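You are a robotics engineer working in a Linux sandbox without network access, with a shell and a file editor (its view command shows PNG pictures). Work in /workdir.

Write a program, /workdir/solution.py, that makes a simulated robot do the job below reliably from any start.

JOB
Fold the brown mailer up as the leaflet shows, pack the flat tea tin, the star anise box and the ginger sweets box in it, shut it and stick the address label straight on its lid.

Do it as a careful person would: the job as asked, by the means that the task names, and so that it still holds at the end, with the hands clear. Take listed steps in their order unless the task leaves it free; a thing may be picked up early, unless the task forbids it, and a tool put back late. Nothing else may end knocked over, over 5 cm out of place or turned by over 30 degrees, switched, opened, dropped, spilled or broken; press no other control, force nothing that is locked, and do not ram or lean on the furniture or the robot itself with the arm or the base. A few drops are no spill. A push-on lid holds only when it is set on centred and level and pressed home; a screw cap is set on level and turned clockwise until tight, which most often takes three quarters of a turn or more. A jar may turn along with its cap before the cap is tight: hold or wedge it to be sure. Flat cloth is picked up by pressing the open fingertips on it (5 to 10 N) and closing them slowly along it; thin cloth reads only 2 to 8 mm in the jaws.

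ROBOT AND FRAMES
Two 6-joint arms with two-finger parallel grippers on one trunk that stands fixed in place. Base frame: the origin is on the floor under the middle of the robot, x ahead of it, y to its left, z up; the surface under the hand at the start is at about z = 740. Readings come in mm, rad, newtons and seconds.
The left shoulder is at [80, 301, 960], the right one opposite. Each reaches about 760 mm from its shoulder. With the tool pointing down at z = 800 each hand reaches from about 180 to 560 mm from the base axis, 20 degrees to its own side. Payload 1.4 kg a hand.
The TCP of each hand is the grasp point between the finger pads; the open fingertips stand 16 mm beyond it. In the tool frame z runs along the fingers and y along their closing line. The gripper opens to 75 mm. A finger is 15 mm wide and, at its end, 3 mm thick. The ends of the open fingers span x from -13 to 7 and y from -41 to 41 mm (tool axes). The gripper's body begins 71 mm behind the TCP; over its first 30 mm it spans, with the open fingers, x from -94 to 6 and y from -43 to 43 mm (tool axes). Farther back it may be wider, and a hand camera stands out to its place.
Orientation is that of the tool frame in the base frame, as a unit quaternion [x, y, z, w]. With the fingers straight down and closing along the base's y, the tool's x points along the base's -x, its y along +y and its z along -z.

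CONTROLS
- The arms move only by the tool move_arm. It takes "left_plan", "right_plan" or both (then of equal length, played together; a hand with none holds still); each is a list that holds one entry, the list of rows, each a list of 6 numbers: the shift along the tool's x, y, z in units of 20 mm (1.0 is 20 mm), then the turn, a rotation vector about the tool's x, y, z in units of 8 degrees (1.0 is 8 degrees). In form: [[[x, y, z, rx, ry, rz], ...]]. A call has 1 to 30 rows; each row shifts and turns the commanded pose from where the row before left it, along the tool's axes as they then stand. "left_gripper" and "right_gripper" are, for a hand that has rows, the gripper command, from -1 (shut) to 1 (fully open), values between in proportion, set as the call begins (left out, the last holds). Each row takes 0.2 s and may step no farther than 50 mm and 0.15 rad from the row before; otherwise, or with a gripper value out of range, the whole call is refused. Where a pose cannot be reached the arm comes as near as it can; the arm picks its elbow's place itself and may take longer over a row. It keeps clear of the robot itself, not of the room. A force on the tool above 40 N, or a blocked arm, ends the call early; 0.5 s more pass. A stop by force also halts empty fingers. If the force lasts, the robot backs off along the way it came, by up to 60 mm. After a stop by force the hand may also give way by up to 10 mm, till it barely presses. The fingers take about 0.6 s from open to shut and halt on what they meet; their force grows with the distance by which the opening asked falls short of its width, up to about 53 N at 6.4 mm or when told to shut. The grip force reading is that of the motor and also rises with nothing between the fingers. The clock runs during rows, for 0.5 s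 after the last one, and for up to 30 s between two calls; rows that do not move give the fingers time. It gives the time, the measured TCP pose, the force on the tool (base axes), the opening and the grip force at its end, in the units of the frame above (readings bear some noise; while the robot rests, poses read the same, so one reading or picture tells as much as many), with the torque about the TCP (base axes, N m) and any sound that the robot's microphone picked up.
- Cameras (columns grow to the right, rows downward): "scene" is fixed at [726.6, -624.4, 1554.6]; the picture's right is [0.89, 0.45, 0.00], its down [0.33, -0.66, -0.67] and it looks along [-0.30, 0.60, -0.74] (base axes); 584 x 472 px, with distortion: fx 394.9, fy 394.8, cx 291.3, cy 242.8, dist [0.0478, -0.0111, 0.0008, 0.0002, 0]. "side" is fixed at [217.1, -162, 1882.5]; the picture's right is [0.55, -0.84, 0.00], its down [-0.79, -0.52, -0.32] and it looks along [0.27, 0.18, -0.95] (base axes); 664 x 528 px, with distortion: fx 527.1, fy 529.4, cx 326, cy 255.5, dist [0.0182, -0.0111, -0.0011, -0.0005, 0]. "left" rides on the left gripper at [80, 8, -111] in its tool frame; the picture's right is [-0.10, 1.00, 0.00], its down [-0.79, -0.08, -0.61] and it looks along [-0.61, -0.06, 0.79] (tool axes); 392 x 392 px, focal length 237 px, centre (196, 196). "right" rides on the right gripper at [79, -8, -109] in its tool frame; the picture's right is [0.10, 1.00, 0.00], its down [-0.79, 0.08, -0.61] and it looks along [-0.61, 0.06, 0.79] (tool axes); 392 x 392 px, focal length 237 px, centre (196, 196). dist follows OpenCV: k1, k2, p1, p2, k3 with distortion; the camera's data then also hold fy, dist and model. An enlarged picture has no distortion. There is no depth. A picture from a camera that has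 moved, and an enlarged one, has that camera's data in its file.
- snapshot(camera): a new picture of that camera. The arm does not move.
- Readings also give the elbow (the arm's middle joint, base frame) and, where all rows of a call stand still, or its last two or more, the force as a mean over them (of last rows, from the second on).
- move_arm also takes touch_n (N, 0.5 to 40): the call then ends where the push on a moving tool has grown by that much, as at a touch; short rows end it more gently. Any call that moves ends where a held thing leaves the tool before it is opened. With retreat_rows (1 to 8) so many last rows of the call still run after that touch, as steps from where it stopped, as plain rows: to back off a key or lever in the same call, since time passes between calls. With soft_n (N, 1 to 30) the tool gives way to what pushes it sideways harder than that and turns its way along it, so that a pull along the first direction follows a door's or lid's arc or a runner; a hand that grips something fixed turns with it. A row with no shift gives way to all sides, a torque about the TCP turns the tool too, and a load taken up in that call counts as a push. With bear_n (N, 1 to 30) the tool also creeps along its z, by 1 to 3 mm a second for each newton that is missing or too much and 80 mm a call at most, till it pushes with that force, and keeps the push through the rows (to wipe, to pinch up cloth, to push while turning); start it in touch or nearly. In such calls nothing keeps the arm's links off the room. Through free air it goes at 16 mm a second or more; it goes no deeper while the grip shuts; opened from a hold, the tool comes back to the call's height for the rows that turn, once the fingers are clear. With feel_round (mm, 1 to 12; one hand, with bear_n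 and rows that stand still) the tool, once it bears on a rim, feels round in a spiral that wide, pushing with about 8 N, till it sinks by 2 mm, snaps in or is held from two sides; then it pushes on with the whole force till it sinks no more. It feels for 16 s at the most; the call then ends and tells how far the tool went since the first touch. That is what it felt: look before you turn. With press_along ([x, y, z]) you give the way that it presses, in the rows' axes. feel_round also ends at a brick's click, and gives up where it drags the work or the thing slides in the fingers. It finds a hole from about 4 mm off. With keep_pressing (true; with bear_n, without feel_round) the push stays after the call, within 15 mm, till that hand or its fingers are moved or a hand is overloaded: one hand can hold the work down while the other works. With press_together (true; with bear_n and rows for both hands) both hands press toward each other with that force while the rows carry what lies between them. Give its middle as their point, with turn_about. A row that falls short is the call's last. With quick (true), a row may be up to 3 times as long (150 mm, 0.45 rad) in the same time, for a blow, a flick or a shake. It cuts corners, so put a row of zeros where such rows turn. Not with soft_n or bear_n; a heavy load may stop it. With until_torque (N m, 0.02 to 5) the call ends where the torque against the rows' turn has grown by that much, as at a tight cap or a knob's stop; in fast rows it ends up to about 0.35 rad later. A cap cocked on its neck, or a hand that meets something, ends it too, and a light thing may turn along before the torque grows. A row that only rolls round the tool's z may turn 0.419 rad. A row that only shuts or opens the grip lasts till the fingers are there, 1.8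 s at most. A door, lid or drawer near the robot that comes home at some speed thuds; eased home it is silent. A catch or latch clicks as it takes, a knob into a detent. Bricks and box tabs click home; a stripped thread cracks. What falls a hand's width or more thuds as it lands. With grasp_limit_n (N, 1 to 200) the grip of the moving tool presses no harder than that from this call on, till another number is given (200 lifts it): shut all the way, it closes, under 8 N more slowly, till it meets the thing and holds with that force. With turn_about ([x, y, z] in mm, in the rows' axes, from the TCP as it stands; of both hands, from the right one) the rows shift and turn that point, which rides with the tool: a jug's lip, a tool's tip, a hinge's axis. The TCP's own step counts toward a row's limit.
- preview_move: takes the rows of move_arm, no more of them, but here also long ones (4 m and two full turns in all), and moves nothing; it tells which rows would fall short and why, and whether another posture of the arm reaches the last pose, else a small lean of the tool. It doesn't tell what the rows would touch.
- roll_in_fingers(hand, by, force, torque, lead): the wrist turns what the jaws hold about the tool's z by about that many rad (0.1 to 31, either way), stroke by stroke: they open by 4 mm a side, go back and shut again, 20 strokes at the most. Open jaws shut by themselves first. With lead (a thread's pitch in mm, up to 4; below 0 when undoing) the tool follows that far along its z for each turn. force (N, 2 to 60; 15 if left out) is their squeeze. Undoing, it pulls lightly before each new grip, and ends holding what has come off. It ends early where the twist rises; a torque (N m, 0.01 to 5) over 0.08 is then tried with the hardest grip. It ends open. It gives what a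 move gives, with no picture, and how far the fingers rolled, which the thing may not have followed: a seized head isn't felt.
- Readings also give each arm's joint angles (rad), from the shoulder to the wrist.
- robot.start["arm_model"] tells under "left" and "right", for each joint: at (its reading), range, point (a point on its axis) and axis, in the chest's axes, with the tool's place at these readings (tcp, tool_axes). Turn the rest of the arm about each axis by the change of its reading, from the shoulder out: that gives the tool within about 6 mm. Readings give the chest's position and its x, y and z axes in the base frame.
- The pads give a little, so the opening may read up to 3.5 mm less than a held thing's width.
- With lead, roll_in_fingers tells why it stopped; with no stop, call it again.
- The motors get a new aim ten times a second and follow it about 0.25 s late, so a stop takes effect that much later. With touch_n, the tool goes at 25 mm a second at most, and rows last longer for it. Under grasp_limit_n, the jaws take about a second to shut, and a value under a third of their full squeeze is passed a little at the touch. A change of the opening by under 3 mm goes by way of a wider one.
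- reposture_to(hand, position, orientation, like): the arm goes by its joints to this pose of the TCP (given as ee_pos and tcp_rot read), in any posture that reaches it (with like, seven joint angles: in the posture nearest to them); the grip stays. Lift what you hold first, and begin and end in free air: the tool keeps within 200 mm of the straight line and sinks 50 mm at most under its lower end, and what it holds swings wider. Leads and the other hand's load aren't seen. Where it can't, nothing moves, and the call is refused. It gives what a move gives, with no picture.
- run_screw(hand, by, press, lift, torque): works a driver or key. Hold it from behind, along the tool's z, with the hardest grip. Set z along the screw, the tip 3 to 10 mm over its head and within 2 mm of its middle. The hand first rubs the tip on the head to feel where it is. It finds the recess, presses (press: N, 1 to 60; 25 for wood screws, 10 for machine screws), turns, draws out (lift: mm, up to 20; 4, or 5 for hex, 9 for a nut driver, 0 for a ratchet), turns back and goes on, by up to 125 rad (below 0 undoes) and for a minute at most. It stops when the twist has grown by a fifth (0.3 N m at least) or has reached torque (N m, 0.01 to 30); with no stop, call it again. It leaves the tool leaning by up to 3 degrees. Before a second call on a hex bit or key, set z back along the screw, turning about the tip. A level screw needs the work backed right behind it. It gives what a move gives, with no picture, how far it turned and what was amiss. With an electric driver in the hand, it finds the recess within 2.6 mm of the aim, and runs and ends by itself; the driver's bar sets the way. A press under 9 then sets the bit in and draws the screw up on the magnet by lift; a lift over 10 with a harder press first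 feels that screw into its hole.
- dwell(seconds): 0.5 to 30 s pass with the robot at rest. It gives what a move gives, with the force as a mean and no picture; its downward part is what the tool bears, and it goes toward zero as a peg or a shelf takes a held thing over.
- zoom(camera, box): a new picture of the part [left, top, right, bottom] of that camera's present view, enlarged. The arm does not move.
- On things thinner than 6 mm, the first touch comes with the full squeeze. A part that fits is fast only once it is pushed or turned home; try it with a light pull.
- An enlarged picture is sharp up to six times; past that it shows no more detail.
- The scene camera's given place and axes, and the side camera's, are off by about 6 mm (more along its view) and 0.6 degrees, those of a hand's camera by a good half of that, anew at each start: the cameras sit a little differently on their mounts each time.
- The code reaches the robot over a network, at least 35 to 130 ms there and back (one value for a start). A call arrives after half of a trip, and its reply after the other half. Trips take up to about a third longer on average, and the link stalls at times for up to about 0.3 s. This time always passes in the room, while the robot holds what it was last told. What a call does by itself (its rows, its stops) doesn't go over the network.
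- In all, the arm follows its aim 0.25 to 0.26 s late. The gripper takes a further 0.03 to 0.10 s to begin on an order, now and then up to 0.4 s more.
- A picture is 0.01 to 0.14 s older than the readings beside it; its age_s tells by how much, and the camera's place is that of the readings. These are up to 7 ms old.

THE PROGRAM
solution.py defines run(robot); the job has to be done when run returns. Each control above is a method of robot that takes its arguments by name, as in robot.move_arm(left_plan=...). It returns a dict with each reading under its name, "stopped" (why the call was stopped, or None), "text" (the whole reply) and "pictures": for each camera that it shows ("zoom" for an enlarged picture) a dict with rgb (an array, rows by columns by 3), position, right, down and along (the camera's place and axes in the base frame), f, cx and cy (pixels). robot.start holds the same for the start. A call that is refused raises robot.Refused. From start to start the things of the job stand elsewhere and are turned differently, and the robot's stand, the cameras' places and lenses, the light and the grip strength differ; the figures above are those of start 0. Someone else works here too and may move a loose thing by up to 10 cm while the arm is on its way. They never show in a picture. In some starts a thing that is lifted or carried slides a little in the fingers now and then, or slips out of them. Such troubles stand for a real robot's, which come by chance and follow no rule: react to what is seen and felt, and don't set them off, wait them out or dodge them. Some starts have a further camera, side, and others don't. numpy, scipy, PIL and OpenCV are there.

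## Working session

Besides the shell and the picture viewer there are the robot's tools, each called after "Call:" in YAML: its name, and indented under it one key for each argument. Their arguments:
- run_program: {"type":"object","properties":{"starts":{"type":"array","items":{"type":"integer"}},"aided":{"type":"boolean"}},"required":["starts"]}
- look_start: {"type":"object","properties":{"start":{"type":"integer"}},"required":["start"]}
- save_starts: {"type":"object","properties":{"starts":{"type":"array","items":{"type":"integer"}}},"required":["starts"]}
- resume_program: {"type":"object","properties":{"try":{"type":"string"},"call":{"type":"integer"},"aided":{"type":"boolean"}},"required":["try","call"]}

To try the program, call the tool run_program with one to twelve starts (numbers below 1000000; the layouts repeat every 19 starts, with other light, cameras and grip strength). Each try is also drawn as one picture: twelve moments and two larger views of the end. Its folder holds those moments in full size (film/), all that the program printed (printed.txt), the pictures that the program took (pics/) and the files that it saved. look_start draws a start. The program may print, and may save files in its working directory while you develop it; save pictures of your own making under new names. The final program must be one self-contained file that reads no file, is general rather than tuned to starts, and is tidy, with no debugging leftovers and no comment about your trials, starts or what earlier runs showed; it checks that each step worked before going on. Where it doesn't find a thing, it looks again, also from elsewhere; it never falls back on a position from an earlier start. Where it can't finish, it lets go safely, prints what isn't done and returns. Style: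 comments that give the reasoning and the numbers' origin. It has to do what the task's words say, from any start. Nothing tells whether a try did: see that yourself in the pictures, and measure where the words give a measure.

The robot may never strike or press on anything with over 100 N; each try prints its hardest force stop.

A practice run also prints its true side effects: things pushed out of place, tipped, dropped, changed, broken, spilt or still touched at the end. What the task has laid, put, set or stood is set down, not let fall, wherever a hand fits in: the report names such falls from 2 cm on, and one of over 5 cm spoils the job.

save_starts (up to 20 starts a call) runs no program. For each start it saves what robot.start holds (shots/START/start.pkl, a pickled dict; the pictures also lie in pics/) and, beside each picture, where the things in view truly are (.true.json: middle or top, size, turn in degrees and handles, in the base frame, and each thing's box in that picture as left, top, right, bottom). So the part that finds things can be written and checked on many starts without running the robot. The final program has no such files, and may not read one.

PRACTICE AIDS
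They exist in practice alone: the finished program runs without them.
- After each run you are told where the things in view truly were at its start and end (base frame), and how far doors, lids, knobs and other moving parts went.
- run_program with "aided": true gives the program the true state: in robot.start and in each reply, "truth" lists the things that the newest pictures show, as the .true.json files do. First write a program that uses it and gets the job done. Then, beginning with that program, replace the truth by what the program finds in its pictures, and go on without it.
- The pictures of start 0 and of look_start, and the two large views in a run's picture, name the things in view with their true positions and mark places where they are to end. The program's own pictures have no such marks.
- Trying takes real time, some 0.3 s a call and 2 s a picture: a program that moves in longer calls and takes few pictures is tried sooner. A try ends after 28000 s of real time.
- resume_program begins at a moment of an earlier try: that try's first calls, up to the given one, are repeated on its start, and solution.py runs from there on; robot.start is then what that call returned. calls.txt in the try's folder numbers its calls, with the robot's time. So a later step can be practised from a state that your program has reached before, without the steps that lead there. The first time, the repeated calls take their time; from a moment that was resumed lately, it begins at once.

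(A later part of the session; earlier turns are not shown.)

```bash
cd /workdir && cat src/00_head.py src/10_geom.py src/20_mailer.py src/40_arm.py src/45_room.py
```

```text
import itertools

import cv2
import numpy as np
from scipy import ndimage
from scipy.optimize import least_squares
from scipy.spatial import cKDTree
from scipy.spatial.transform import Rotation

X, Y, Z = np.eye(3)


# ---------------------------------------------------------------- poses (4 x 4 matrices, mm and degrees)

def unit(v):
    v = np.asarray(v, float)
    return v / np.linalg.norm(v)


def pose(position=(0, 0, 0), axes=np.eye(3)):
    T = np.zeros(np.broadcast_shapes(np.shape(position)[:-1], np.shape(axes)[:-2]) + (4, 4))
    T[..., :3, :3], T[..., :3, 3], T[..., 3, 3] = axes, position, 1
    return T


def spin(k, angles):
    """Rotations about the k-th axis by an array of angles (rad)."""
    R = np.zeros(np.shape(angles) + (3, 3))
    i, j = (k + 1) % 3, (k + 2) % 3
    R[..., k, k], R[..., i, i], R[..., j, i] = 1, np.cos(angles), np.sin(angles)
    R[..., j, j], R[..., i, j] = R[..., i, i], -R[..., j, i]
    return R


def turn(axis, degrees, about=(0, 0, 0)):
    R = cv2.Rodrigues(unit(axis) * np.radians(degrees))[0]
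    return pose(np.asarray(about, float) - R @ about, R)


def twist(v):
    """The pose of a shift v[:3] (mm) and a rotation vector v[3:] (rad)."""
    return pose(v[:3], cv2.Rodrigues(np.array(v[3:6], float))[0])


def inverse(T):
    return pose(-T[:3, :3].T @ T[:3, 3], T[:3, :3].T)


def apply(T, points):
    return np.asarray(points, float) @ T[:3, :3].T + T[:3, 3]


def rotvec(R):
    return Rotation.from_matrix(R[:3, :3]).as_rotvec()


def heading(v):
    return np.degrees(np.arctan2(v[1], v[0]))


def toward(degrees, rise=0.0):
    """The unit vector with this heading that rises by so many degrees."""
    a, e = np.radians([degrees, rise])
    return np.array([np.cos(a) * np.cos(e), np.sin(a) * np.cos(e), np.sin(e)])


def wrap(degrees, period=360):
    return (degrees + period / 2) % period - period / 2


def level_pose(x, y, z, yaw):
    return pose((x, y, z)) @ turn(Z, yaw)


def spot_of(T):
    return np.array([*T[:2, 3], heading(T[:3, 0])])


def blend(A, B, t):
    D = inverse(A) @ B
    return A @ twist(t * np.r_[D[:3, 3], rotvec(D)])


def gap(A, B):
    """How far apart two poses are: mm, degrees."""
    D = inverse(A) @ B
    return np.linalg.norm(D[:3, 3]), np.degrees(np.linalg.norm(rotvec(D)))


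def within(A, B, mm, degrees):
    return max(np.divide(gap(A, B), (mm, degrees))) < 1


# ---------------------------------------------------------------- the arm's linkage
# Lengths and ranges are those of robot.start["arm_model"]. The angles here are: swing about z, three
# pitches, the wrist's lean and its roll; the left and the right arm read them with mirrored signs.

UPPER_ARM, FOREARM, WRIST_LINK, ELBOW_CRANK = 264.0, 252.23, 74.0, 0.2402
WRIST_TO_TCP = np.array([44.0, 0.0, 166.3])
SHOULDER_OUT, SHOULDER_Z = 20.0, 960.0
ARM_BASE = {"left": np.array([60.0, 300.0, 0.0]), "right": np.array([60.0, -300.0, 0.0])}
JOINT_LOW = np.array([-2.58, -1.536, 0.035, -1.536, -1.536, -2.059])
JOINT_HIGH = np.array([2.58, 2.059, 3.054, 1.536, 1.536, 2.059])
STRAIGHT_DOWN = np.diag([-1.0, 1.0, -1.0])


def linkage(side, q):
    """The tool's pose, and a point and the axis of each joint, for one set of joint angles or many."""
    swung = spin(2, q[..., 0])
    upper = swung @ spin(1, q[..., 1])
    fore = upper @ spin(1, q[..., 2] - ELBOW_CRANK)
    pitched = fore @ spin(1, q[..., 3] + ELBOW_CRANK - np.pi)
    R = pitched @ spin(0, q[..., 4]) @ spin(2, q[..., 5]) @ STRAIGHT_DOWN
    links = [SHOULDER_Z * swung[..., 2], SHOULDER_OUT * swung[..., 0], UPPER_ARM * upper[..., 2],
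             FOREARM * fore[..., 2], -WRIST_LINK * pitched[..., 2], 0 * R[..., 2]]
    points = ARM_BASE[side] + np.cumsum(np.stack(links, -2), -2)
    axes = np.stack([swung[..., 2]] + 3 * [swung[..., 1]] + [pitched[..., 0], -R[..., 2]], -2)
    return pose(points[..., 5, :] + R @ WRIST_TO_TCP, R), points, axes


def joints_for(side, T):
    """The joint angles for tool poses, and the least room (degrees) that a joint has left; below 0 it is out of reach."""
    x, y, z = np.moveaxis(T[..., :3, 3] - T[..., :3, :3] @ WRIST_TO_TCP - ARM_BASE[side], -1, 0)
    swing = np.arctan2(y, x)
    M = spin(2, -swing) @ T[..., :3, :3] @ STRAIGHT_DOWN
    pitch, roll = np.arctan2(M[..., 0, 2], M[..., 2, 2]), np.arctan2(M[..., 1, 0], M[..., 1, 1])
    lean = -np.arcsin(np.clip(M[..., 1, 2], -1, 1))
    r = np.hypot(x, y) - SHOULDER_OUT + WRIST_LINK * np.sin(pitch)
    h = z - SHOULDER_Z + WRIST_LINK * np.cos(pitch)
    cosine = (r * r + h * h - UPPER_ARM ** 2 - FOREARM ** 2) / (2 * UPPER_ARM * FOREARM)
    bend = np.arccos(np.clip(cosine, -1, 1))
    shoulder = np.pi / 2 - np.arctan2(h, r) - np.arctan2(FOREARM * np.sin(bend), UPPER_ARM + FOREARM * np.cos(bend))
    elbow = bend + ELBOW_CRANK
    q = np.stack([swing, shoulder, elbow, pitch + np.pi - shoulder - elbow, lean, roll], -1)
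    stretch = bend - 0.15 - 3 * np.maximum(cosine - 1, 0)
    return q, np.degrees(np.minimum(np.minimum(q - JOINT_LOW, JOINT_HIGH - q).min(-1), stretch))


# ---------------------------------------------------------------- the mailer
# Its frame: the origin lies on the table under the middle of the floor panel, x runs to the right wall,
# y to the back wall. Outlines and creases are measured on an enlarged picture of the flat blank.

TABLE_Z = 740.0
CARD = 2.8


def both_halves(half):
    return half + [(-x, y) for x, y in half[::-1] if x]


def cut_blank():
    """Each panel by name: its parent, a point on its crease, the crease's axis and its outline."""
    panels = {
        "floor": (None, None, None, both_halves([(93.3, -59.1), (93.3, 59.1)])),
        "front": ("floor", (0, -59.1), -X, both_halves(
            [(0, -117), (5.5, -118.5), (9.5, -122.5), (11, -127.9), (90.5, -127.9), (90.5, -59.1)])),
        "back": ("floor", (0, 59.1), X, both_halves([(90.5, 59.1), (90.5, 128.3)])),
        "lid": ("back", (0, 128.3), X, both_halves([(82.7, 128.3), (82.7, 242.8)])),
        "flap": ("lid", (0, 242.8), X, both_halves(
            [(77.3, 242.8), (77.3, 283.5), (75.6, 291.9), (70.9, 299.1), (63.7, 303.8), (55.3, 305.5)])),
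    }
    ear = [(90.5, 62.3), (141, 62.3), (144.5, 65.7), (144.5, 110.2), (120, 123.9), (90.5, 126)]
    for s, side in ((1, "right"), (-1, "left")):
        for name, parent, crease, outline in (
                ("front ear", "front", 90.0, [(x, -y) for x, y in ear[::-1]]),
                ("back ear", "back", 90.0, ear),
                ("wall", "floor", 93.3, [(93.3, -60.5), (162.5, -60.5), (162.5, 60.5), (93.3, 60.5)]),
                ("rim", side + " wall", 162.5, [(162.5, -56.5), (169.1, -56.3), (169.1, 56.3), (162.5, 56.5)]),
                ("liner", side + " rim", 169.1, [(169.1, -56.3), (235.7, -53.7), (235.7, 53.7), (169.1, 56.3)]),
                ("wing", "lid", 81.4, [(82.7, 130.6), (92, 132), (102, 136), (112, 142.5), (121.5, 151.5),
                                       (131, 163), (141.7, 179.5), (141.7, 215.3), (82.7, 236.3)])):
            panels[side + " " + name] = (parent, (s * crease, 0), -s * Y, [(s * x, y) for x, y in outline[::s]])
    return panels


PANELS = cut_blank()


def folded(angles):
    """For each panel the move from its place in the flat blank to its place at these crease angles."""
    moves = {"floor": np.eye(4)}
    for name, (parent, crease, axis, _) in PANELS.items():
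        if parent:
            moves[name] = moves[parent] @ turn(axis, angles.get(name, 0.0), (*crease, CARD / 2))
    return moves


def depth_in(panel, spot):
    return cv2.pointPolygonTest(np.array(PANELS[panel][3], np.float32), (float(spot[0]), float(spot[1])), True)


def panel_at(spot):
    return max(PANELS, key=lambda name: depth_in(name, spot))


def panel_rims(spacing):
    """Points along all the panels' outlines in the flat blank, their outward normals and their panels' numbers."""
    rims = []
    for k, (*_, outline) in enumerate(PANELS.values()):
        corners = np.c_[outline, np.zeros(len(outline))]
        for a, b in zip(corners, np.roll(corners, -1, 0)):
            n = int(round(np.linalg.norm(b - a) / spacing))
            rims += [(a + (i + 0.5) / n * (b - a), unit(np.cross(b - a, Z)), k) for i in range(n)]
    return [np.array(column) for column in zip(*rims)]


def cut_edges():
    """Points along the flat blank's cut edge, on its upper face, and their outward normals."""
    points, normals, _ = panel_rims(4.0)
    free = np.array([max(depth_in(name, p + d * n) for name in PANELS for d in (1, 8)) < 0 for p, n in zip(points, normals)])
    at_tab = (abs(points[:, 0]) > 235) & (abs(abs(points[:, 1]) - 31) < 14)
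    return points[free & ~at_tab] + CARD * Z, normals[free & ~at_tab]


BLANK_EDGE = cut_edges()
PRESS_SPOTS = np.array([(x, y) for name in PANELS for x in range(-225, 226, 15) for y in range(-120, 300, 15)
                        if depth_in(name, (x, y)) > 16], float)


# ---------------------------------------------------------------- where a hand truly is

TIP = np.array([2.0, 0.0, 16.0])
# N m per rad, from how far each joint trails its aim under a known force.
JOINT_STIFFNESS = np.array([300.0, 400.0, 250.0, 22.0, 18.0, 10.0])


def gravity_torques(T, points, axes):
    """The torque (N m) of the arm's own weight at each joint, from rough masses of its links."""
    masses = np.array([0.0, 1.5, 1.0, 0.5, 0.4, 0.55])[:, None]
    p = np.moveaxis(points, -2, 0)
    centres = np.stack([p[0], (p[1] + p[2]) / 2, (p[2] + p[3]) / 2, 0.3 * p[3] + 0.7 * p[4] + 50 * axes[..., 4, :],
                        p[4], T[..., :3, :] @ (-44, 0, -95, 1)], -2)
    beyond = np.triu(np.ones((6, 6)))
    levers = beyond @ (masses * centres) - (beyond @ masses) * points
    return 9.81e-3 * (levers[..., 0] * axes[..., 1] - levers[..., 1] * axes[..., 0])


def pressing(side, T, force):
    """The pose to aim at so that the soft joints leave the tool at T and its tip pushes with this force."""
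    q = joints_for(side, T)[0]
    there, points, axes = linkage(side, q)
    torques = np.sum(axes * np.cross(apply(T, TIP) - points, force), 1) / 1000
    return linkage(side, q + torques / JOINT_STIFFNESS)[0] @ inverse(there) @ T


class Arm:
    """One arm: the pose that it was last told, and a model of how its true pose differs from its readings."""

    # The model's terms with their usual size and spread: zero errors of the joints, their give per N m,
    # their play, shift and tilt of the arm's base, shift and turn of the camera on its mount.
    USUAL = np.r_[np.zeros(6), np.radians([0, .02, .02, .25, .25, 0, 0, 0, 0, .15, .08, 0]), np.zeros(11)]
    SPREAD = np.r_[np.radians([1.5, 1.2, 1.2, 2.5, 2.5, 2.5, 0, .05, .08, .25, .25, 0, 0, .03, .03, .15, .1, 0]),
                   10, 10, 6, np.radians([1.2, 1.5]), 3, 3, 4, np.radians([.4, .4, .4])]
    # What play is left over from one picture to the next, mostly at the two joints that gravity doesn't load.
    PLAY = np.radians([.07, .02, .02, .05, .08, .15])

    def __init__(self, side, reply):
        self.side = side
        self.forget()
        self.take(reply)
        # The rows of a move are steps from the last commanded pose, which is not told and so has to be tracked.
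        self.aim, self.astray = self.read, True
        self.mount = inverse(self.read) @ View(reply["pictures"][side]).given if side in reply.get("pictures", {}) else None

    def forget(self):
        self.terms, self.sightings = self.USUAL.copy(), []

    def take(self, reply):
        self.read = pose(reply[self.side + "_ee_pos"], Rotation.from_quat(reply[self.side + "_tcp_rot"]).as_matrix())
        self.opening = reply[self.side + "_opening"]
        self.force = np.array(reply[self.side + "_force"])

    def base(self, terms):
        foot = ARM_BASE[self.side] + SHOULDER_Z * Z
        return pose(foot) @ twist(np.r_[terms[18:23], 0]) @ pose(-foot)

    def joint_errors(self, q, terms):
        load = gravity_torques(*linkage(self.side, q))
        return terms[:6] + terms[6:12] * load + terms[12:18] * np.tanh(load / 0.05)

    def true_of(self, read, terms=None):
        terms = self.terms if terms is None else terms
        q = joints_for(self.side, read)[0]
        # The last factor restores what the linkage can't, for a pose just out of its reach.
        return (self.base(terms) @ linkage(self.side, q + self.joint_errors(q + terms[:6], terms))[0]
                @ np.linalg.inv(linkage(self.side, q)[0]) @ read)

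    def joints(self, T):
        """The joint readings that put the tool truly at T, and the least room (degrees) that they leave."""
        q, room = joints_for(self.side, inverse(self.base(self.terms)) @ T)
        q = q - self.joint_errors(q, self.terms)
        return q, np.minimum(room, np.degrees(np.minimum(q - JOINT_LOW, JOINT_HIGH - q).min(-1)))

    def read_of(self, T):
        """The pose to command for the true pose T, drawn in where it would straighten the elbow or pass a joint's range."""
        q = self.joints(T)[0]
        q = q + max(ELBOW_CRANK + 0.15 - q[2], 0) * np.array([0, -0.5, 1, -0.5, 0, 0])
        return linkage(self.side, np.clip(q, JOINT_LOW, JOINT_HIGH))[0]

    @property
    def pose(self):
        return self.true_of(self.read)

    @property
    def goal(self):
        return self.true_of(self.aim)

    def camera(self, read=None, terms=None):
        terms = self.terms if terms is None else terms
        return self.true_of(self.read if read is None else read, terms) @ self.mount @ twist(terms[23:])

    def learn(self, camera, information):
        """Refit the model, given one more true pose of the camera."""
        _, points, axes = linkage(self.side, joints_for(self.side, self.read)[0])
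        play = np.c_[np.cross(axes, camera[:3, 3] - points) @ camera[:3, :3], axes @ camera[:3, :3]].T * self.PLAY
        noise = np.linalg.inv(information) + play @ play.T + np.diag([.1, .1, .1, 3e-4, 3e-4, 3e-4]) ** 2
        self.sightings.append((self.read, inverse(camera), np.linalg.inv(np.linalg.cholesky(noise))))
        reads, seen, weights = map(np.array, zip(*self.sightings))

        def misfit(x):
            D = seen @ self.camera(reads, self.USUAL + self.SPREAD * x)
            offs = np.c_[D[:, :3, 3], Rotation.from_matrix(D[:, :3, :3]).as_rotvec()]
            return np.r_[(weights @ offs[..., None]).ravel(), x]

        first = (self.terms - self.USUAL) / np.maximum(self.SPREAD, 1e-12)
        fit = least_squares(misfit, first, loss="soft_l1", f_scale=2.5, max_nfev=12)
        self.terms = self.USUAL + self.SPREAD * fit.x
        return np.sqrt(np.mean(fit.fun[:-len(first)] ** 2))


# ---------------------------------------------------------------- keeping clear

def hand_balls():
    """The hand as balls (x, y, z, radius, share of the opening), from the figures given and pictures of it."""
    balls = []
    # A finger is a wedge of 15 degrees whose one edge runs straight while the other flares toward -x.
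    for z, back in ((13.5, -3), (8, -8), (2, -13), (-6, -19), (-16, -27), (-28, -37), (-41, -52), (-54, -80)):
        r = max(2.5, 1.25 + 0.15 * (16 - z))
        for x in np.linspace(7 - r, back, int(np.ceil((7 - r - back) / (2.2 * r))) + 1):
            balls += [(x, s * (1.25 + 0.15 * (16 - z)), z, r, s / 2) for s in (1, -1)]
    balls += [(x, y, -80, 15, 0) for x in (-8, -32, -56, -80) for y in (-29, 0, 29)]
    balls += [(-44, 0, z, 32, 0) for z in (-112, -140, -166)] + [(-80, 0, -108, 18, 0)]
    balls += [(x, 0, -111, 12, 0) for x in (0, 20, 40, 60)] + [(80, 0, -111, 24, 0)]
    return np.array(balls)


HAND_BALLS = hand_balls()
# So many balls come first that make up the fingers' ends, which may touch the work.
FINGER_ENDS = int((HAND_BALLS[:, 2] > -20).sum())
# The clearance that each ball would like: little at the fingertips, whose place is known best.
ELBOW_ROOM = np.r_[np.minimum(4 + 0.2 * (16 - HAND_BALLS[:, 2]), 20), [25] * 12]
# The skin of the shut fingers' ends.
FINGER_SKIN = np.array([(x, y, 16 - s) for s in np.arange(0, 40, 2.0) for x in np.linspace(-3 - 0.84 * s, 7, 3 + int(s / 10))
                        for y in (-2.6 - 0.27 * s, 2.6 + 0.27 * s)])


def arm_balls(side, T, opening):
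    """Middles and radii of balls that cover the whole arm with its tool at T (one pose or many)."""
    _, p, axes = linkage(side, joints_for(side, T)[0])
    local = HAND_BALLS[:, :3] + np.outer(HAND_BALLS[:, 4] * opening, Y)
    hand = local @ np.swapaxes(T[..., :3, :3], -1, -2) + T[..., None, :3, 3]
    p, lean = np.moveaxis(p, -2, 0), axes[..., 4, :]
    wrist = [p[4] + 62 * lean, (p[3] + p[4]) / 2 + 40 * lean]
    links = [p[k] + t * (p[k + 1] - p[k]) for k in (1, 2) for t in (0.2, 0.4, 0.6, 0.8, 1.0)]
    return np.concatenate([hand, np.stack(wrist + links, -2)], -2), np.r_[HAND_BALLS[:, 3], [40] * 12]


class Prism:
    """An obstacle: a convex outline in the frame T, between two heights."""

    def __init__(self, T, outline, low, high):
        self.frame, self.half = T @ pose((0, 0, (low + high) / 2)), (high - low) / 2
        self.outline = cv2.convexHull(np.array(outline, np.float32))[:, 0]
        edges = np.roll(self.outline, -1, 0) - self.outline
        self.normals = edges[:, ::-1] * (1, -1) / np.linalg.norm(edges, axis=1, keepdims=True)
        self.offsets = np.sum(self.normals * self.outline, 1)

    def distance(self, points):
        local = apply(inverse(self.frame), points.reshape(-1, 3)).T
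        aside, above = (self.normals @ local[:2] - self.offsets[:, None]).max(0), abs(local[2]) - self.half
        outside = np.sqrt(np.maximum(aside, 0) ** 2 + np.maximum(above, 0) ** 2)
        return (outside + np.minimum(np.maximum(aside, above), 0)).reshape(points.shape[:-1])


class Balls:
    """An arm as an obstacle to the other one."""

    def __init__(self, middles, radii):
        self.groups = [(cKDTree(middles[radii == r]), r) for r in np.unique(radii[radii > 11.9])]
        self.groups += [(cKDTree(middles[(radii > low) & (radii <= high)]), high - 1) for low, high in ((0, 5), (5, 11.9))]
        self.all = cKDTree(middles)

    def distance(self, points):
        distance = np.full(points.shape[:-1], 80.0)
        near = self.all.query(points, distance_upper_bound=120, eps=0.2)[0] < 120
        distance[near] = np.min([tree.query(points[near])[0] - r for tree, r in self.groups], 0)
        return distance


def block(T, low, high):
    return Prism(T, [(x, y) for x in (low[0], high[0]) for y in (low[1], high[1])], low[2], high[2])


def panel_prisms(place, angles):
    return {name: Prism(place @ move, PANELS[name][3], 0, CARD) for name, move in folded(angles).items()}


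def own_clearance(side, q):
    """How far the arm is from where the robot, going by these joint readings, stops it.

    That is with the hand 70 mm off the axis of its shoulder or 50 off the upper arm's, or just within the slab's room.
    """
    (middles, radii), n = arm_balls(side, linkage(side, q)[0], 0), len(HAND_BALLS)
    hand, size = middles[..., n - 1::-4, :], radii[n - 1::-4]
    upper_arm = np.linalg.norm(hand[..., None, :] - middles[..., None, n + 2:n + 7, :], axis=-1).min(-1) - 50
    shoulder = np.linalg.norm(hand - ARM_BASE[side] - np.minimum(hand[..., 2:], SHOULDER_Z) * Z, axis=-1) - 70
    return np.minimum((np.minimum(upper_arm, shoulder) - size).min(-1), (FURNITURE["slab"].distance(middles) - radii).min(-1) + 11)


def clearance(arm, T, opening, obstacles):
    middles, radii = arm_balls(arm.side, T, opening)
    return np.min([own_clearance(arm.side, arm.joints(T)[0])] + [(o.distance(middles) - radii).min(-1) for o in obstacles.values()], 0)


def strain(arm, poses, opening, obstacles, touching=()):
    """A cost for each pose: 0 with room all round, about 1 for each thing that it grazes, and far more for a clash."""
    q, room = arm.joints(poses)
    cost = np.where(room < 0, 1e4, 1.5 * np.maximum(1 - room / 22, 0) ** 2 + np.maximum(8 - room, 0) ** 2)
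    middles, radii = arm_balls(arm.side, poses[room >= 0], opening)
    cost[room >= 0] += np.maximum(12 - own_clearance(arm.side, q[room >= 0]), 0)
    for name, obstacle in obstacles.items():
        clear = obstacle.distance(middles) - radii
        clear[:, :FINGER_ENDS] += 99 * (name in touching)
        near = np.clip(1 - clear / ELBOW_ROOM, 0, 1) ** 2
        cost[room >= 0] += 2 * near[:, FINGER_ENDS:].max(1) + near[:, :FINGER_ENDS].max(1) + np.maximum(-clear, 0).sum(1)
    return cost


def stances():
    """Orientations of a hand about 14 degrees apart that point level or down, and the neighbours of each."""
    axes = [spin(2, a) @ spin(1, np.radians(90 + dip)) @ spin(2, np.radians(np.arange(0, 360, 15)))
            for dip in (90, 78, 66, 54, 43, 32, 21, 10)
            for a in np.linspace(0, 2 * np.pi, int(26 * np.cos(np.radians(dip))) + 1, endpoint=False)]
    axes = np.concatenate(axes)
    apart, neighbours = cKDTree(axes.reshape(-1, 9)).query(axes.reshape(-1, 9), 24)
    return axes, neighbours, np.degrees(apart / np.sqrt(2))


STANCES, NEIGHBOURS, APART = stances()

# The table, the slab that carries the arms and the mast on it, with the room that the robot keeps round them.
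FURNITURE = {"table": block(np.eye(4), (-500, -2000, 0), (2000, 2000, TABLE_Z)),
             "slab": block(np.eye(4), (-70, -430, 810), (182, 430, 870)),
             "mast": block(np.eye(4), (-100, -60, 0), (40, 60, 1700))}


def obstacle(name, T):
    if name == "feeder":
        return block(T, (-56, -22, 0), (56, 94, 74))
    if name == "leaflet":
        # The easel is a triangle seen from its side.
        return Prism(T @ pose(axes=np.c_[Y, Z, X]), [(-8, 0), (146, 275), (240, 0)], -215, 215)
    return block(T, GOODS[name] * (-0.5, -0.5, 0), GOODS[name] * (0.5, 0.5, 1))
```

```bash
cd /workdir && cat src/47_track.py src/50_rig.py
```

```text
# ---------------------------------------------------------------- following the mailer in pictures

RIM_POINTS, RIM_NORMALS, RIM_PANELS = panel_rims(7.0)
FLAT_PANELS = list(panel_prisms(np.eye(4), {}).values())
# Colours are judged so many pixels to either side of an edge.
BESIDE = 4


def panel_frames(place, angles):
    return place @ np.array(list(folded(angles).values()))


def laid(spot, angles, lying):
    """The mailer's place if this panel lies on the table as it would with the flat blank at spot (x, y, yaw)."""
    return level_pose(spot[0], spot[1], TABLE_Z, spot[2]) @ inverse(folded(angles)[lying])


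class Edges:
    """The points on the mailer's edges that a view should show. Some are on its outline, the others have card behind them."""

    def __init__(self, view, frames):
        self.view, self.panels, eye = view, RIM_PANELS, view.camera[:3, 3]
        back = np.linalg.inv(frames)
        eyes = back[:, :3] @ (*eye, 1) - CARD / 2 * Z
        self.local = np.c_[RIM_POINTS[:, :2], CARD * (eyes[RIM_PANELS, 2] > 0), np.ones(len(RIM_POINTS))]
        points, axes = self.points(frames), frames[RIM_PANELS, :3, :3]
        outward = np.einsum("ijk,ik->ij", axes, RIM_NORMALS)
        across = np.cross(np.cross(axes[..., 2], outward), points - eye)
        across *= np.sign(np.sum(across * outward, 1, keepdims=True)) / np.linalg.norm(across, axis=1, keepdims=True)
        beside = across * BESIDE / view.K[0, 0] * ((points - eye) @ view.camera[:3, 2:3])
        probes = np.stack([points - beside, points + beside, points])
        hits, heights = [], []
        for panel, B, e in zip(FLAT_PANELS, back, eyes):
            rays = apply(B, probes) - CARD / 2 * Z - e
            far = -e[2] / (rays[:2, :, 2:] + 1e-9)
            hits.append((far[..., 0] > 0) & (((e[:2] + far * rays[:2, :, :2]) @ panel.normals.T - panel.offsets).max(2) < 1))
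            heights.append((rays[2, :, 2] + e[2]) * np.sign(e[2]))
        (inner, outer), heights = np.swapaxes(hits, 0, 1), np.array(heights)
        flush = (heights < 5) & (abs(frames[:, :3, 2] @ axes[..., 2].T) > 0.85)
        pixels = view.project(points)
        keep = inner.any(0) & ~((inner | outer) & (heights < -3) | outer & flush).any(0) & np.isfinite(view.tones_at(pixels[None])[0, 0])
        self.local, self.panels, self.pixels, self.normals = self.local[keep], RIM_PANELS[keep], pixels[keep], across[keep]
        self.outline = ~outer.any(0)[keep]
        along = view.project((points + 7 * np.cross(axes[..., 2], outward))[keep]) - self.pixels
        length = np.linalg.norm(along, axis=1) + 1e-9
        self.across = np.c_[along[:, 1], -along[:, 0]] / length[:, None]
        self.across *= np.sign(np.sum(self.across * (view.project(probes[1, keep]) - self.pixels), 1, keepdims=True))
        self.weights = np.minimum(length / 4, 1) * np.where(self.outline, 1, 0.6)

    def points(self, frames):
        return np.einsum("ijk,ik->ij", frames[self.panels, :3], self.local)

    def find(self, reach):
        """For each point how many pixels off the likeliest edge lies, and how clear and near it is (0 to 1).

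        Also gives the sum of the evidence for this state of the mailer.
        """
        if not len(self.pixels):
            return np.zeros(0), np.zeros(0), 0.0
        pad = 2 * BESIDE
        offsets = np.arange(-2 * reach - pad, 2 * reach + pad + 1) * 0.5
        lines = self.pixels[:, None] + self.across[:, None] * offsets[:, None]
        light, warmth, tint = np.mean([self.view.tones_at(lines + s * self.across[:, None, ::-1] * (1, -1)) for s in (-2, 0, 2)], 0)
        inner, outer = warmth[:, :-2 * pad], warmth[:, 2 * pad:]

        def rise(signal):
            return signal[:, pad + 2:2 - pad] - signal[:, pad - 2:-2 - pad]

        # Toward the table the brown falls off; toward the pale wall the light grows.
        step = np.where(outer < 0.1, -rise(np.exp(light + warmth / 2) - 0.8 * np.exp(light - warmth / 2)) / 100, rise(light))
        step = np.nan_to_num(np.where(self.outline[:, None], step, abs(rise(light))))
        peaks = step >= ndimage.maximum_filter1d(step, 5, axis=1, mode="constant", cval=9)
        on_card = ramp(inner, 0.25, 0.4) * ramp(abs(tint[:, :-2 * pad] - 0.06), 0.2, 0.12)
        clear = np.where(self.outline[:, None], ramp(inner - outer, 0.12, 0.3) * ramp(step, 0.01, 0.04), ramp(step, 0.03, 0.14) * (outer > 0.25))
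        clear = np.nan_to_num(clear * on_card) * peaks * np.exp(-2 * (offsets[pad:-pad] / reach) ** 2)
        best = np.argmax(clear * abs(step) ** 0.3, 1)
        a, b, c = (step[np.arange(len(best)), np.clip(best + k, 0, 4 * reach)] for k in (-1, 0, 1))
        shown = np.isfinite(inner + outer)[:, 2 * reach]
        evidence = clear.max(1) - shown * np.where(self.outline, 0.35, 0.25) - (inner[:, 2 * reach] < 0)
        return offsets[best + pad] + 0.25 * (c - a) / np.maximum(2 * b - a - c, 1e-6) * (clear.max(1) > 0), clear.max(1), self.weights @ evidence


class Outline(Look):
    """The look of the mailer at these crease angles, for views that see it near this spot."""

    def __init__(self, spot, angles, lying):
        self.frames, self.rims = panel_frames(laid(spot, angles, lying), angles), {}
        self.back = inverse(laid(spot, {}, "floor"))
        super().__init__(*BLANK_EDGE, 0, card_edge, 14)

    def rim(self, view):
        if view not in self.rims:
            edges = Edges(view, self.frames)
            points, normals = apply(self.back, edges.points(self.frames)), edges.normals @ self.back[:3, :3].T
            self.rims[view] = (points[edges.outline], normals[edges.outline]) if edges.outline.sum() > 15 else (Z[None], 0 * Z[None])
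        return self.rims[view]


def evidence(views, spot, angles, lying, reach=4):
    frames = panel_frames(laid(spot, angles, lying), angles)
    return sum(Edges(view, frames).find(reach)[2] for view in views)


def polish(views, spot, angles, lying, reaches):
    """Fit the mailer's spot and all its angles to the edges nearby. Returns them, and the share of its outline that was found."""
    names = list(angles)
    first = np.r_[spot, list(angles.values()), np.zeros(2 * len(views))]
    # How far each may stray; the last are shifts of whole pictures, for what their cameras' poses are off.
    spread = np.r_[20, 20, 10, [1 if "rim" in name else 4 for name in names], 2 * len(views) * [0.4]]

    def frames_at(x):
        bent = dict(zip(names, x[3:]))
        return panel_frames(laid(x[:3], bent, lying), bent)

    x = first
    for reach in reaches:
        seen = [Edges(view, frames_at(x)) for view in views]
        found = [edges.find(reach) for edges in seen]

        def misfit(x):
            frames, offs = frames_at(x), [(x - first) / spread]
            for edges, (shifts, clear, _), slip in zip(seen, found, x[3 + len(names):].reshape(-1, 2)):
                off = np.sum((edges.view.project(edges.points(frames)) + slip - edges.pixels) * edges.across, 1) - shifts
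                # Far-off edges pull less and less (Cauchy's loss).
                offs.append(np.sign(off) * np.sqrt(0.5 * edges.weights ** 2 * clear * np.log1p((4 * off / reach) ** 2)) * max(reach / 4, 1))
            return np.concatenate(offs)

        x = least_squares(misfit, x, x_scale=spread, max_nfev=5).x
    shown = sum(edges.weights @ edges.outline for edges in seen)
    share = sum(edges.weights @ (edges.outline * clear) for edges, (_, clear, _) in zip(seen, found)) / (shown + 20)
    return x[:3], dict(zip(names, x[3:])), share


def track(views, spot, angles, lying, unsure, wide):
    """The mailer's spot and angles from a guess at them. The angles named as unsure may be far off; if wide, the spot too."""
    angles, outline = dict(angles), Outline(spot, angles, lying)
    if wide:
        spot = spot_of(outline.seek(views, spot[:2] - 170, spot[:2] + 170, (spot[2] - 50, spot[2] + 50))[0])
    spot = spot_of(Outline(spot, angles, lying).refine(views, *spot)[0])
    # An upright back wall stays wherever a touch leaves it, within some 20 degrees.
    loose = ["back"] if angles["back"] > 30 and "back" not in unsure else []
    for name in loose + list(unsure) * min(len(unsure), 2):
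        guess = unsure.get(name, angles[name])
        tried = np.arange(-15 if name in unsure else guess - 22, guess + 25, 1.5 if name in ("back", lying) else 3)
        scores = [evidence(views, spot, {**angles, name: a}, lying) + 3 * np.exp(-((a - guess) / 14) ** 2) for a in tried]
        angles[name] = tried[np.argmax(scores)]
        note("scan", name, tried, scores)
    return polish(views, spot, angles, lying, (10, 6, 4, 3))


# ---------------------------------------------------------------- moving

class Trouble(Exception):
    """A step did not come off."""


SIDES = ("left", "right")
OTHER = {"left": "right", "right": "left"}
SIGN = {"left": -1, "right": 1}


def hand(tip, pointing, edge, opening=0.0, finger=0):
    """The tool pose with the fingertips (or finger +1 or -1 alone) at tip, and the fingers' straight edge toward edge."""
    z = unit(pointing)
    x = unit(edge - z * np.dot(edge, z))
    axes = np.c_[x, np.cross(z, x), z]
    return pose(np.asarray(tip, float) - axes @ (TIP + finger * opening / 2 * Y), axes)


class Rig:
    """Both arms, moved in true poses."""

    def __init__(self, robot):
        self.robot = robot
        self.arms = {side: Arm(side, robot.start) for side in SIDES}
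        self.random = np.random.default_rng(0)
        self.heard = ""
        self.holding, self.farthest, self.locked, self.carrying = {}, {}, {}, None
        # What is known of the room: the mailer's place and crease angles, and the poses of the other things.
        self.place, self.angles, self.things = None, {}, {}

    def obstacles(self, side, place=None, angles=None, alone=False):
        found, other = dict(FURNITURE), self.arms[OTHER[side]]
        if not alone:
            found["arm"] = Balls(*arm_balls(other.side, other.pose, other.opening))
        found.update({name: obstacle(name, T) for name, T in self.things.items()})
        if self.place is not None:
            found.update(panel_prisms(self.place if place is None else place, angles or self.angles))
        return found

    def call(self, control, **arguments):
        reply = getattr(self.robot, control)(**arguments)
        for arm in self.arms.values():
            arm.take(reply)
        self.heard += reply["text"]
        return reply

    def move(self, paths, step=20.0, swing=7.0, openings=None, **options):
        """Take each hand in paths through its true poses, all in step. Tells whether they ran to the end."""
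        paths = {side: [self.arms[side].goal] + list(path) for side, path in paths.items()}
        aims = {side: [] for side in paths}
        for k in range(1, max(map(len, paths.values()))):
            legs = {side: (path[min(k, len(path)) - 1], path[min(k, len(path) - 1)]) for side, path in paths.items()}
            n = int(np.ceil(max(max(np.divide(gap(*leg), (step, swing))) for leg in legs.values()) + 1e-6))
            for side, leg in legs.items():
                aims[side] += [self.arms[side].read_of(blend(*leg, (i + 1) / n)) for i in range(n)]
        for first in range(0, len(aims[side]), 30):
            arguments = dict(options)
            for side in paths:
                poses = [self.arms[side].aim] + aims[side][first:first + 30]
                steps = [inverse(A) @ B for A, B in zip(poses, poses[1:])]
                arguments[side + "_plan"] = [[np.r_[D[:3, 3] / 20, np.degrees(rotvec(D)) / 8].tolist() for D in steps]]
                if side in (openings or {}):
                    arguments[side + "_gripper"] = float(np.clip(openings[side] / 37.5 - 1, -1, 1))
            reply = self.call("move_arm", **arguments)
            cut_short = bool(reply["stopped"]) or "out of reach" in reply["text"]
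            for side in paths:
                self.arms[side].aim = self.arms[side].read if cut_short else aims[side][first:first + 30][-1]
                self.arms[side].astray |= "out of reach" in reply["text"]
            if reply["stopped"] and len(paths) == 1:
                # A stop also makes the other hand's measured pose its commanded one, so its hold has to be renewed.
                other = self.arms[OTHER[side]]
                goal, other.aim = other.goal, other.read
                if other.side in self.holding and f"({other.side} hand)" not in reply["text"]:
                    self.go(other.side, goal)
            if cut_short:
                return False
        return True

    def go(self, side, *poses, opening=None, **options):
        return self.move({side: poses}, openings=None if opening is None else {side: opening}, **options)

    def set_opening(self, side, opening, **options):
        self.go(side, self.arms[side].goal, opening=opening, **options)

    def route(self, side, start, end, opening, margin=12.0):
        """Tool poses that lead from start to end clear of all obstacles; None if none is found.

        It tries the straight way in joint angles, then grows a tree from either end (RRT-connect).
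        """
        arm, obstacles = self.arms[side], self.obstacles(side)
        base = arm.base(arm.terms)

        def tool(q):
            return base @ linkage(side, q)[0]

        ends = [joints_for(side, inverse(base) @ T)[0] for T in (start, end)]
        low = np.minimum.reduce([JOINT_LOW + 0.07 + [0, 0, 0.45, 0, 0, 0], *ends])
        high = np.maximum.reduce([JOINT_HIGH - 0.07, *ends])
        # About how far the hand goes for one rad of each joint.
        lever = np.array([400, 400, 350, 230, 170, 90])
        # An end may lie nearer to things than the margin; the way has to draw clear from there.
        at_ends = np.minimum(clearance(arm, tool(np.array(ends)), opening, obstacles), margin) - 0.5

        def free(a, b):
            q = np.linspace(a, b, int(np.linalg.norm((b - a) * lever) / 8) + 2)
            needed = (at_ends + 0.12 * np.linalg.norm((q[:, None] - ends) * lever, axis=2)).min(1)
            return (clearance(arm, tool(q), opening, obstacles) >= np.minimum(needed, margin)).all()

        way = ends if free(*ends) else None
        trees = [([q], [None]) for q in ends]
        for k in range(2500):
            if way:
                break
            middle = ends[0] + self.random.uniform() * (ends[1] - ends[0])
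            sample = np.clip(middle + self.random.normal(0, [.25, .3, .35, .45, .45, .5]) - [0, .2, 0, 0, 0, 0], low, high)
            nodes, parents = trees[k % 2]
            near = int(np.argmin(np.linalg.norm((np.array(nodes) - sample) * lever, axis=1)))
            stride = self.random.uniform(20, 140) / np.linalg.norm((sample - nodes[near]) * lever)
            q = nodes[near] + (sample - nodes[near]) * min(1.0, stride)
            if not free(nodes[near], q):
                continue
            nodes.append(q)
            parents.append(near)
            far = int(np.argmin(np.linalg.norm((np.array(trees[1 - k % 2][0]) - q) * lever, axis=1)))
            if free(q, trees[1 - k % 2][0][far]):
                halves = []
                for (nodes, parents), i in zip(trees, (far, -1) if k % 2 else (-1, far)):
                    halves.append([])
                    while i is not None:
                        halves[-1].append(nodes[i])
                        i = parents[i]
                way = halves[0][::-1] + halves[1]
        if not way:
            return None

        def spaced(way):
            return [way[0]] + [q for a, b in zip(way, way[1:])
                               for q in np.linspace(a, b, int(np.linalg.norm((b - a) * lever) / 32) + 2)[1:]]

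        for _ in range(2 * (len(way) > 2)):
            dense, way = spaced(way)[::-1], [way[-1]]
            while len(dense) > 1:
                reach = next((i for i in range(len(dense) - 1, 1, -1) if free(dense[0], dense[i])), 1)
                way.append(dense[reach])
                dense = dense[reach:]
        return [tool(q) for q in spaced(way)[1:]]

    def travel(self, side, end, opening=None, margin=12.0):
        arm = self.arms[side]
        if arm.joints(end)[1] < 0:
            raise Trouble(f"the {side} hand can't reach {end[:3, 3].round()}")
        for _ in range(3):
            way = self.route(side, arm.goal, end, max(arm.opening, opening or 0), margin)
            if way is None:
                margin /= 2
            elif self.go(side, *way, opening=opening, step=42.0, swing=8.2):
                break
        else:
            raise Trouble(f"the {side} hand found no way to {end[:3, 3].round()}")
        if arm.astray or gap(arm.read, arm.aim)[0] > 6:
            note("resync", side)
            self.call("reposture_to", hand=side, position=arm.aim[:3, 3].tolist(),
                      orientation=Rotation.from_matrix(arm.aim[:3, :3]).as_quat().tolist())
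            arm.astray = False

    def let_go(self, side):
        """Undo a hold, which is noted as the opening that frees it and the shifts that lead away from it."""
        if side in self.holding:
            T, (opening, shifts) = self.arms[side].pose, self.holding.pop(side)
            if opening:
                self.go(side, T, opening=opening, grasp_limit_n=200)
            self.go(side, *pose(shifts) @ T, step=14)

    def bent(self, **angles):
        """A state of the mailer: its place and its crease angles."""
        return self.place, {**self.angles, **angles}

    def checked(self, side, costs, what):
        note("plan", side, what, np.round(costs, 1))
        if max(costs) > 30:
            raise Trouble(f"the {side} hand has no room to {what}")

    def best(self, side, ways, opening, what, touching=(), extra=0.0, states=None):
        """Of several ways (runs of poses, one for each state), the one with the most room."""
        ways = np.array(ways)
        states, openings = states or ways.shape[1] * [self.bent()], np.broadcast_to(opening, ways.shape[1])
        costs = np.array([strain(self.arms[side], ways[:, k], openings[k], self.obstacles(side, *state), touching)
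                          for k, state in enumerate(states)])
        best = np.argmin(costs.max(0) + costs.mean(0) + extra)
        note("path", ways[best], side, states, costs[:, best], openings[np.argmax(costs[:, best])])
        self.checked(side, costs[:, best], what)
        return list(ways[best])
```

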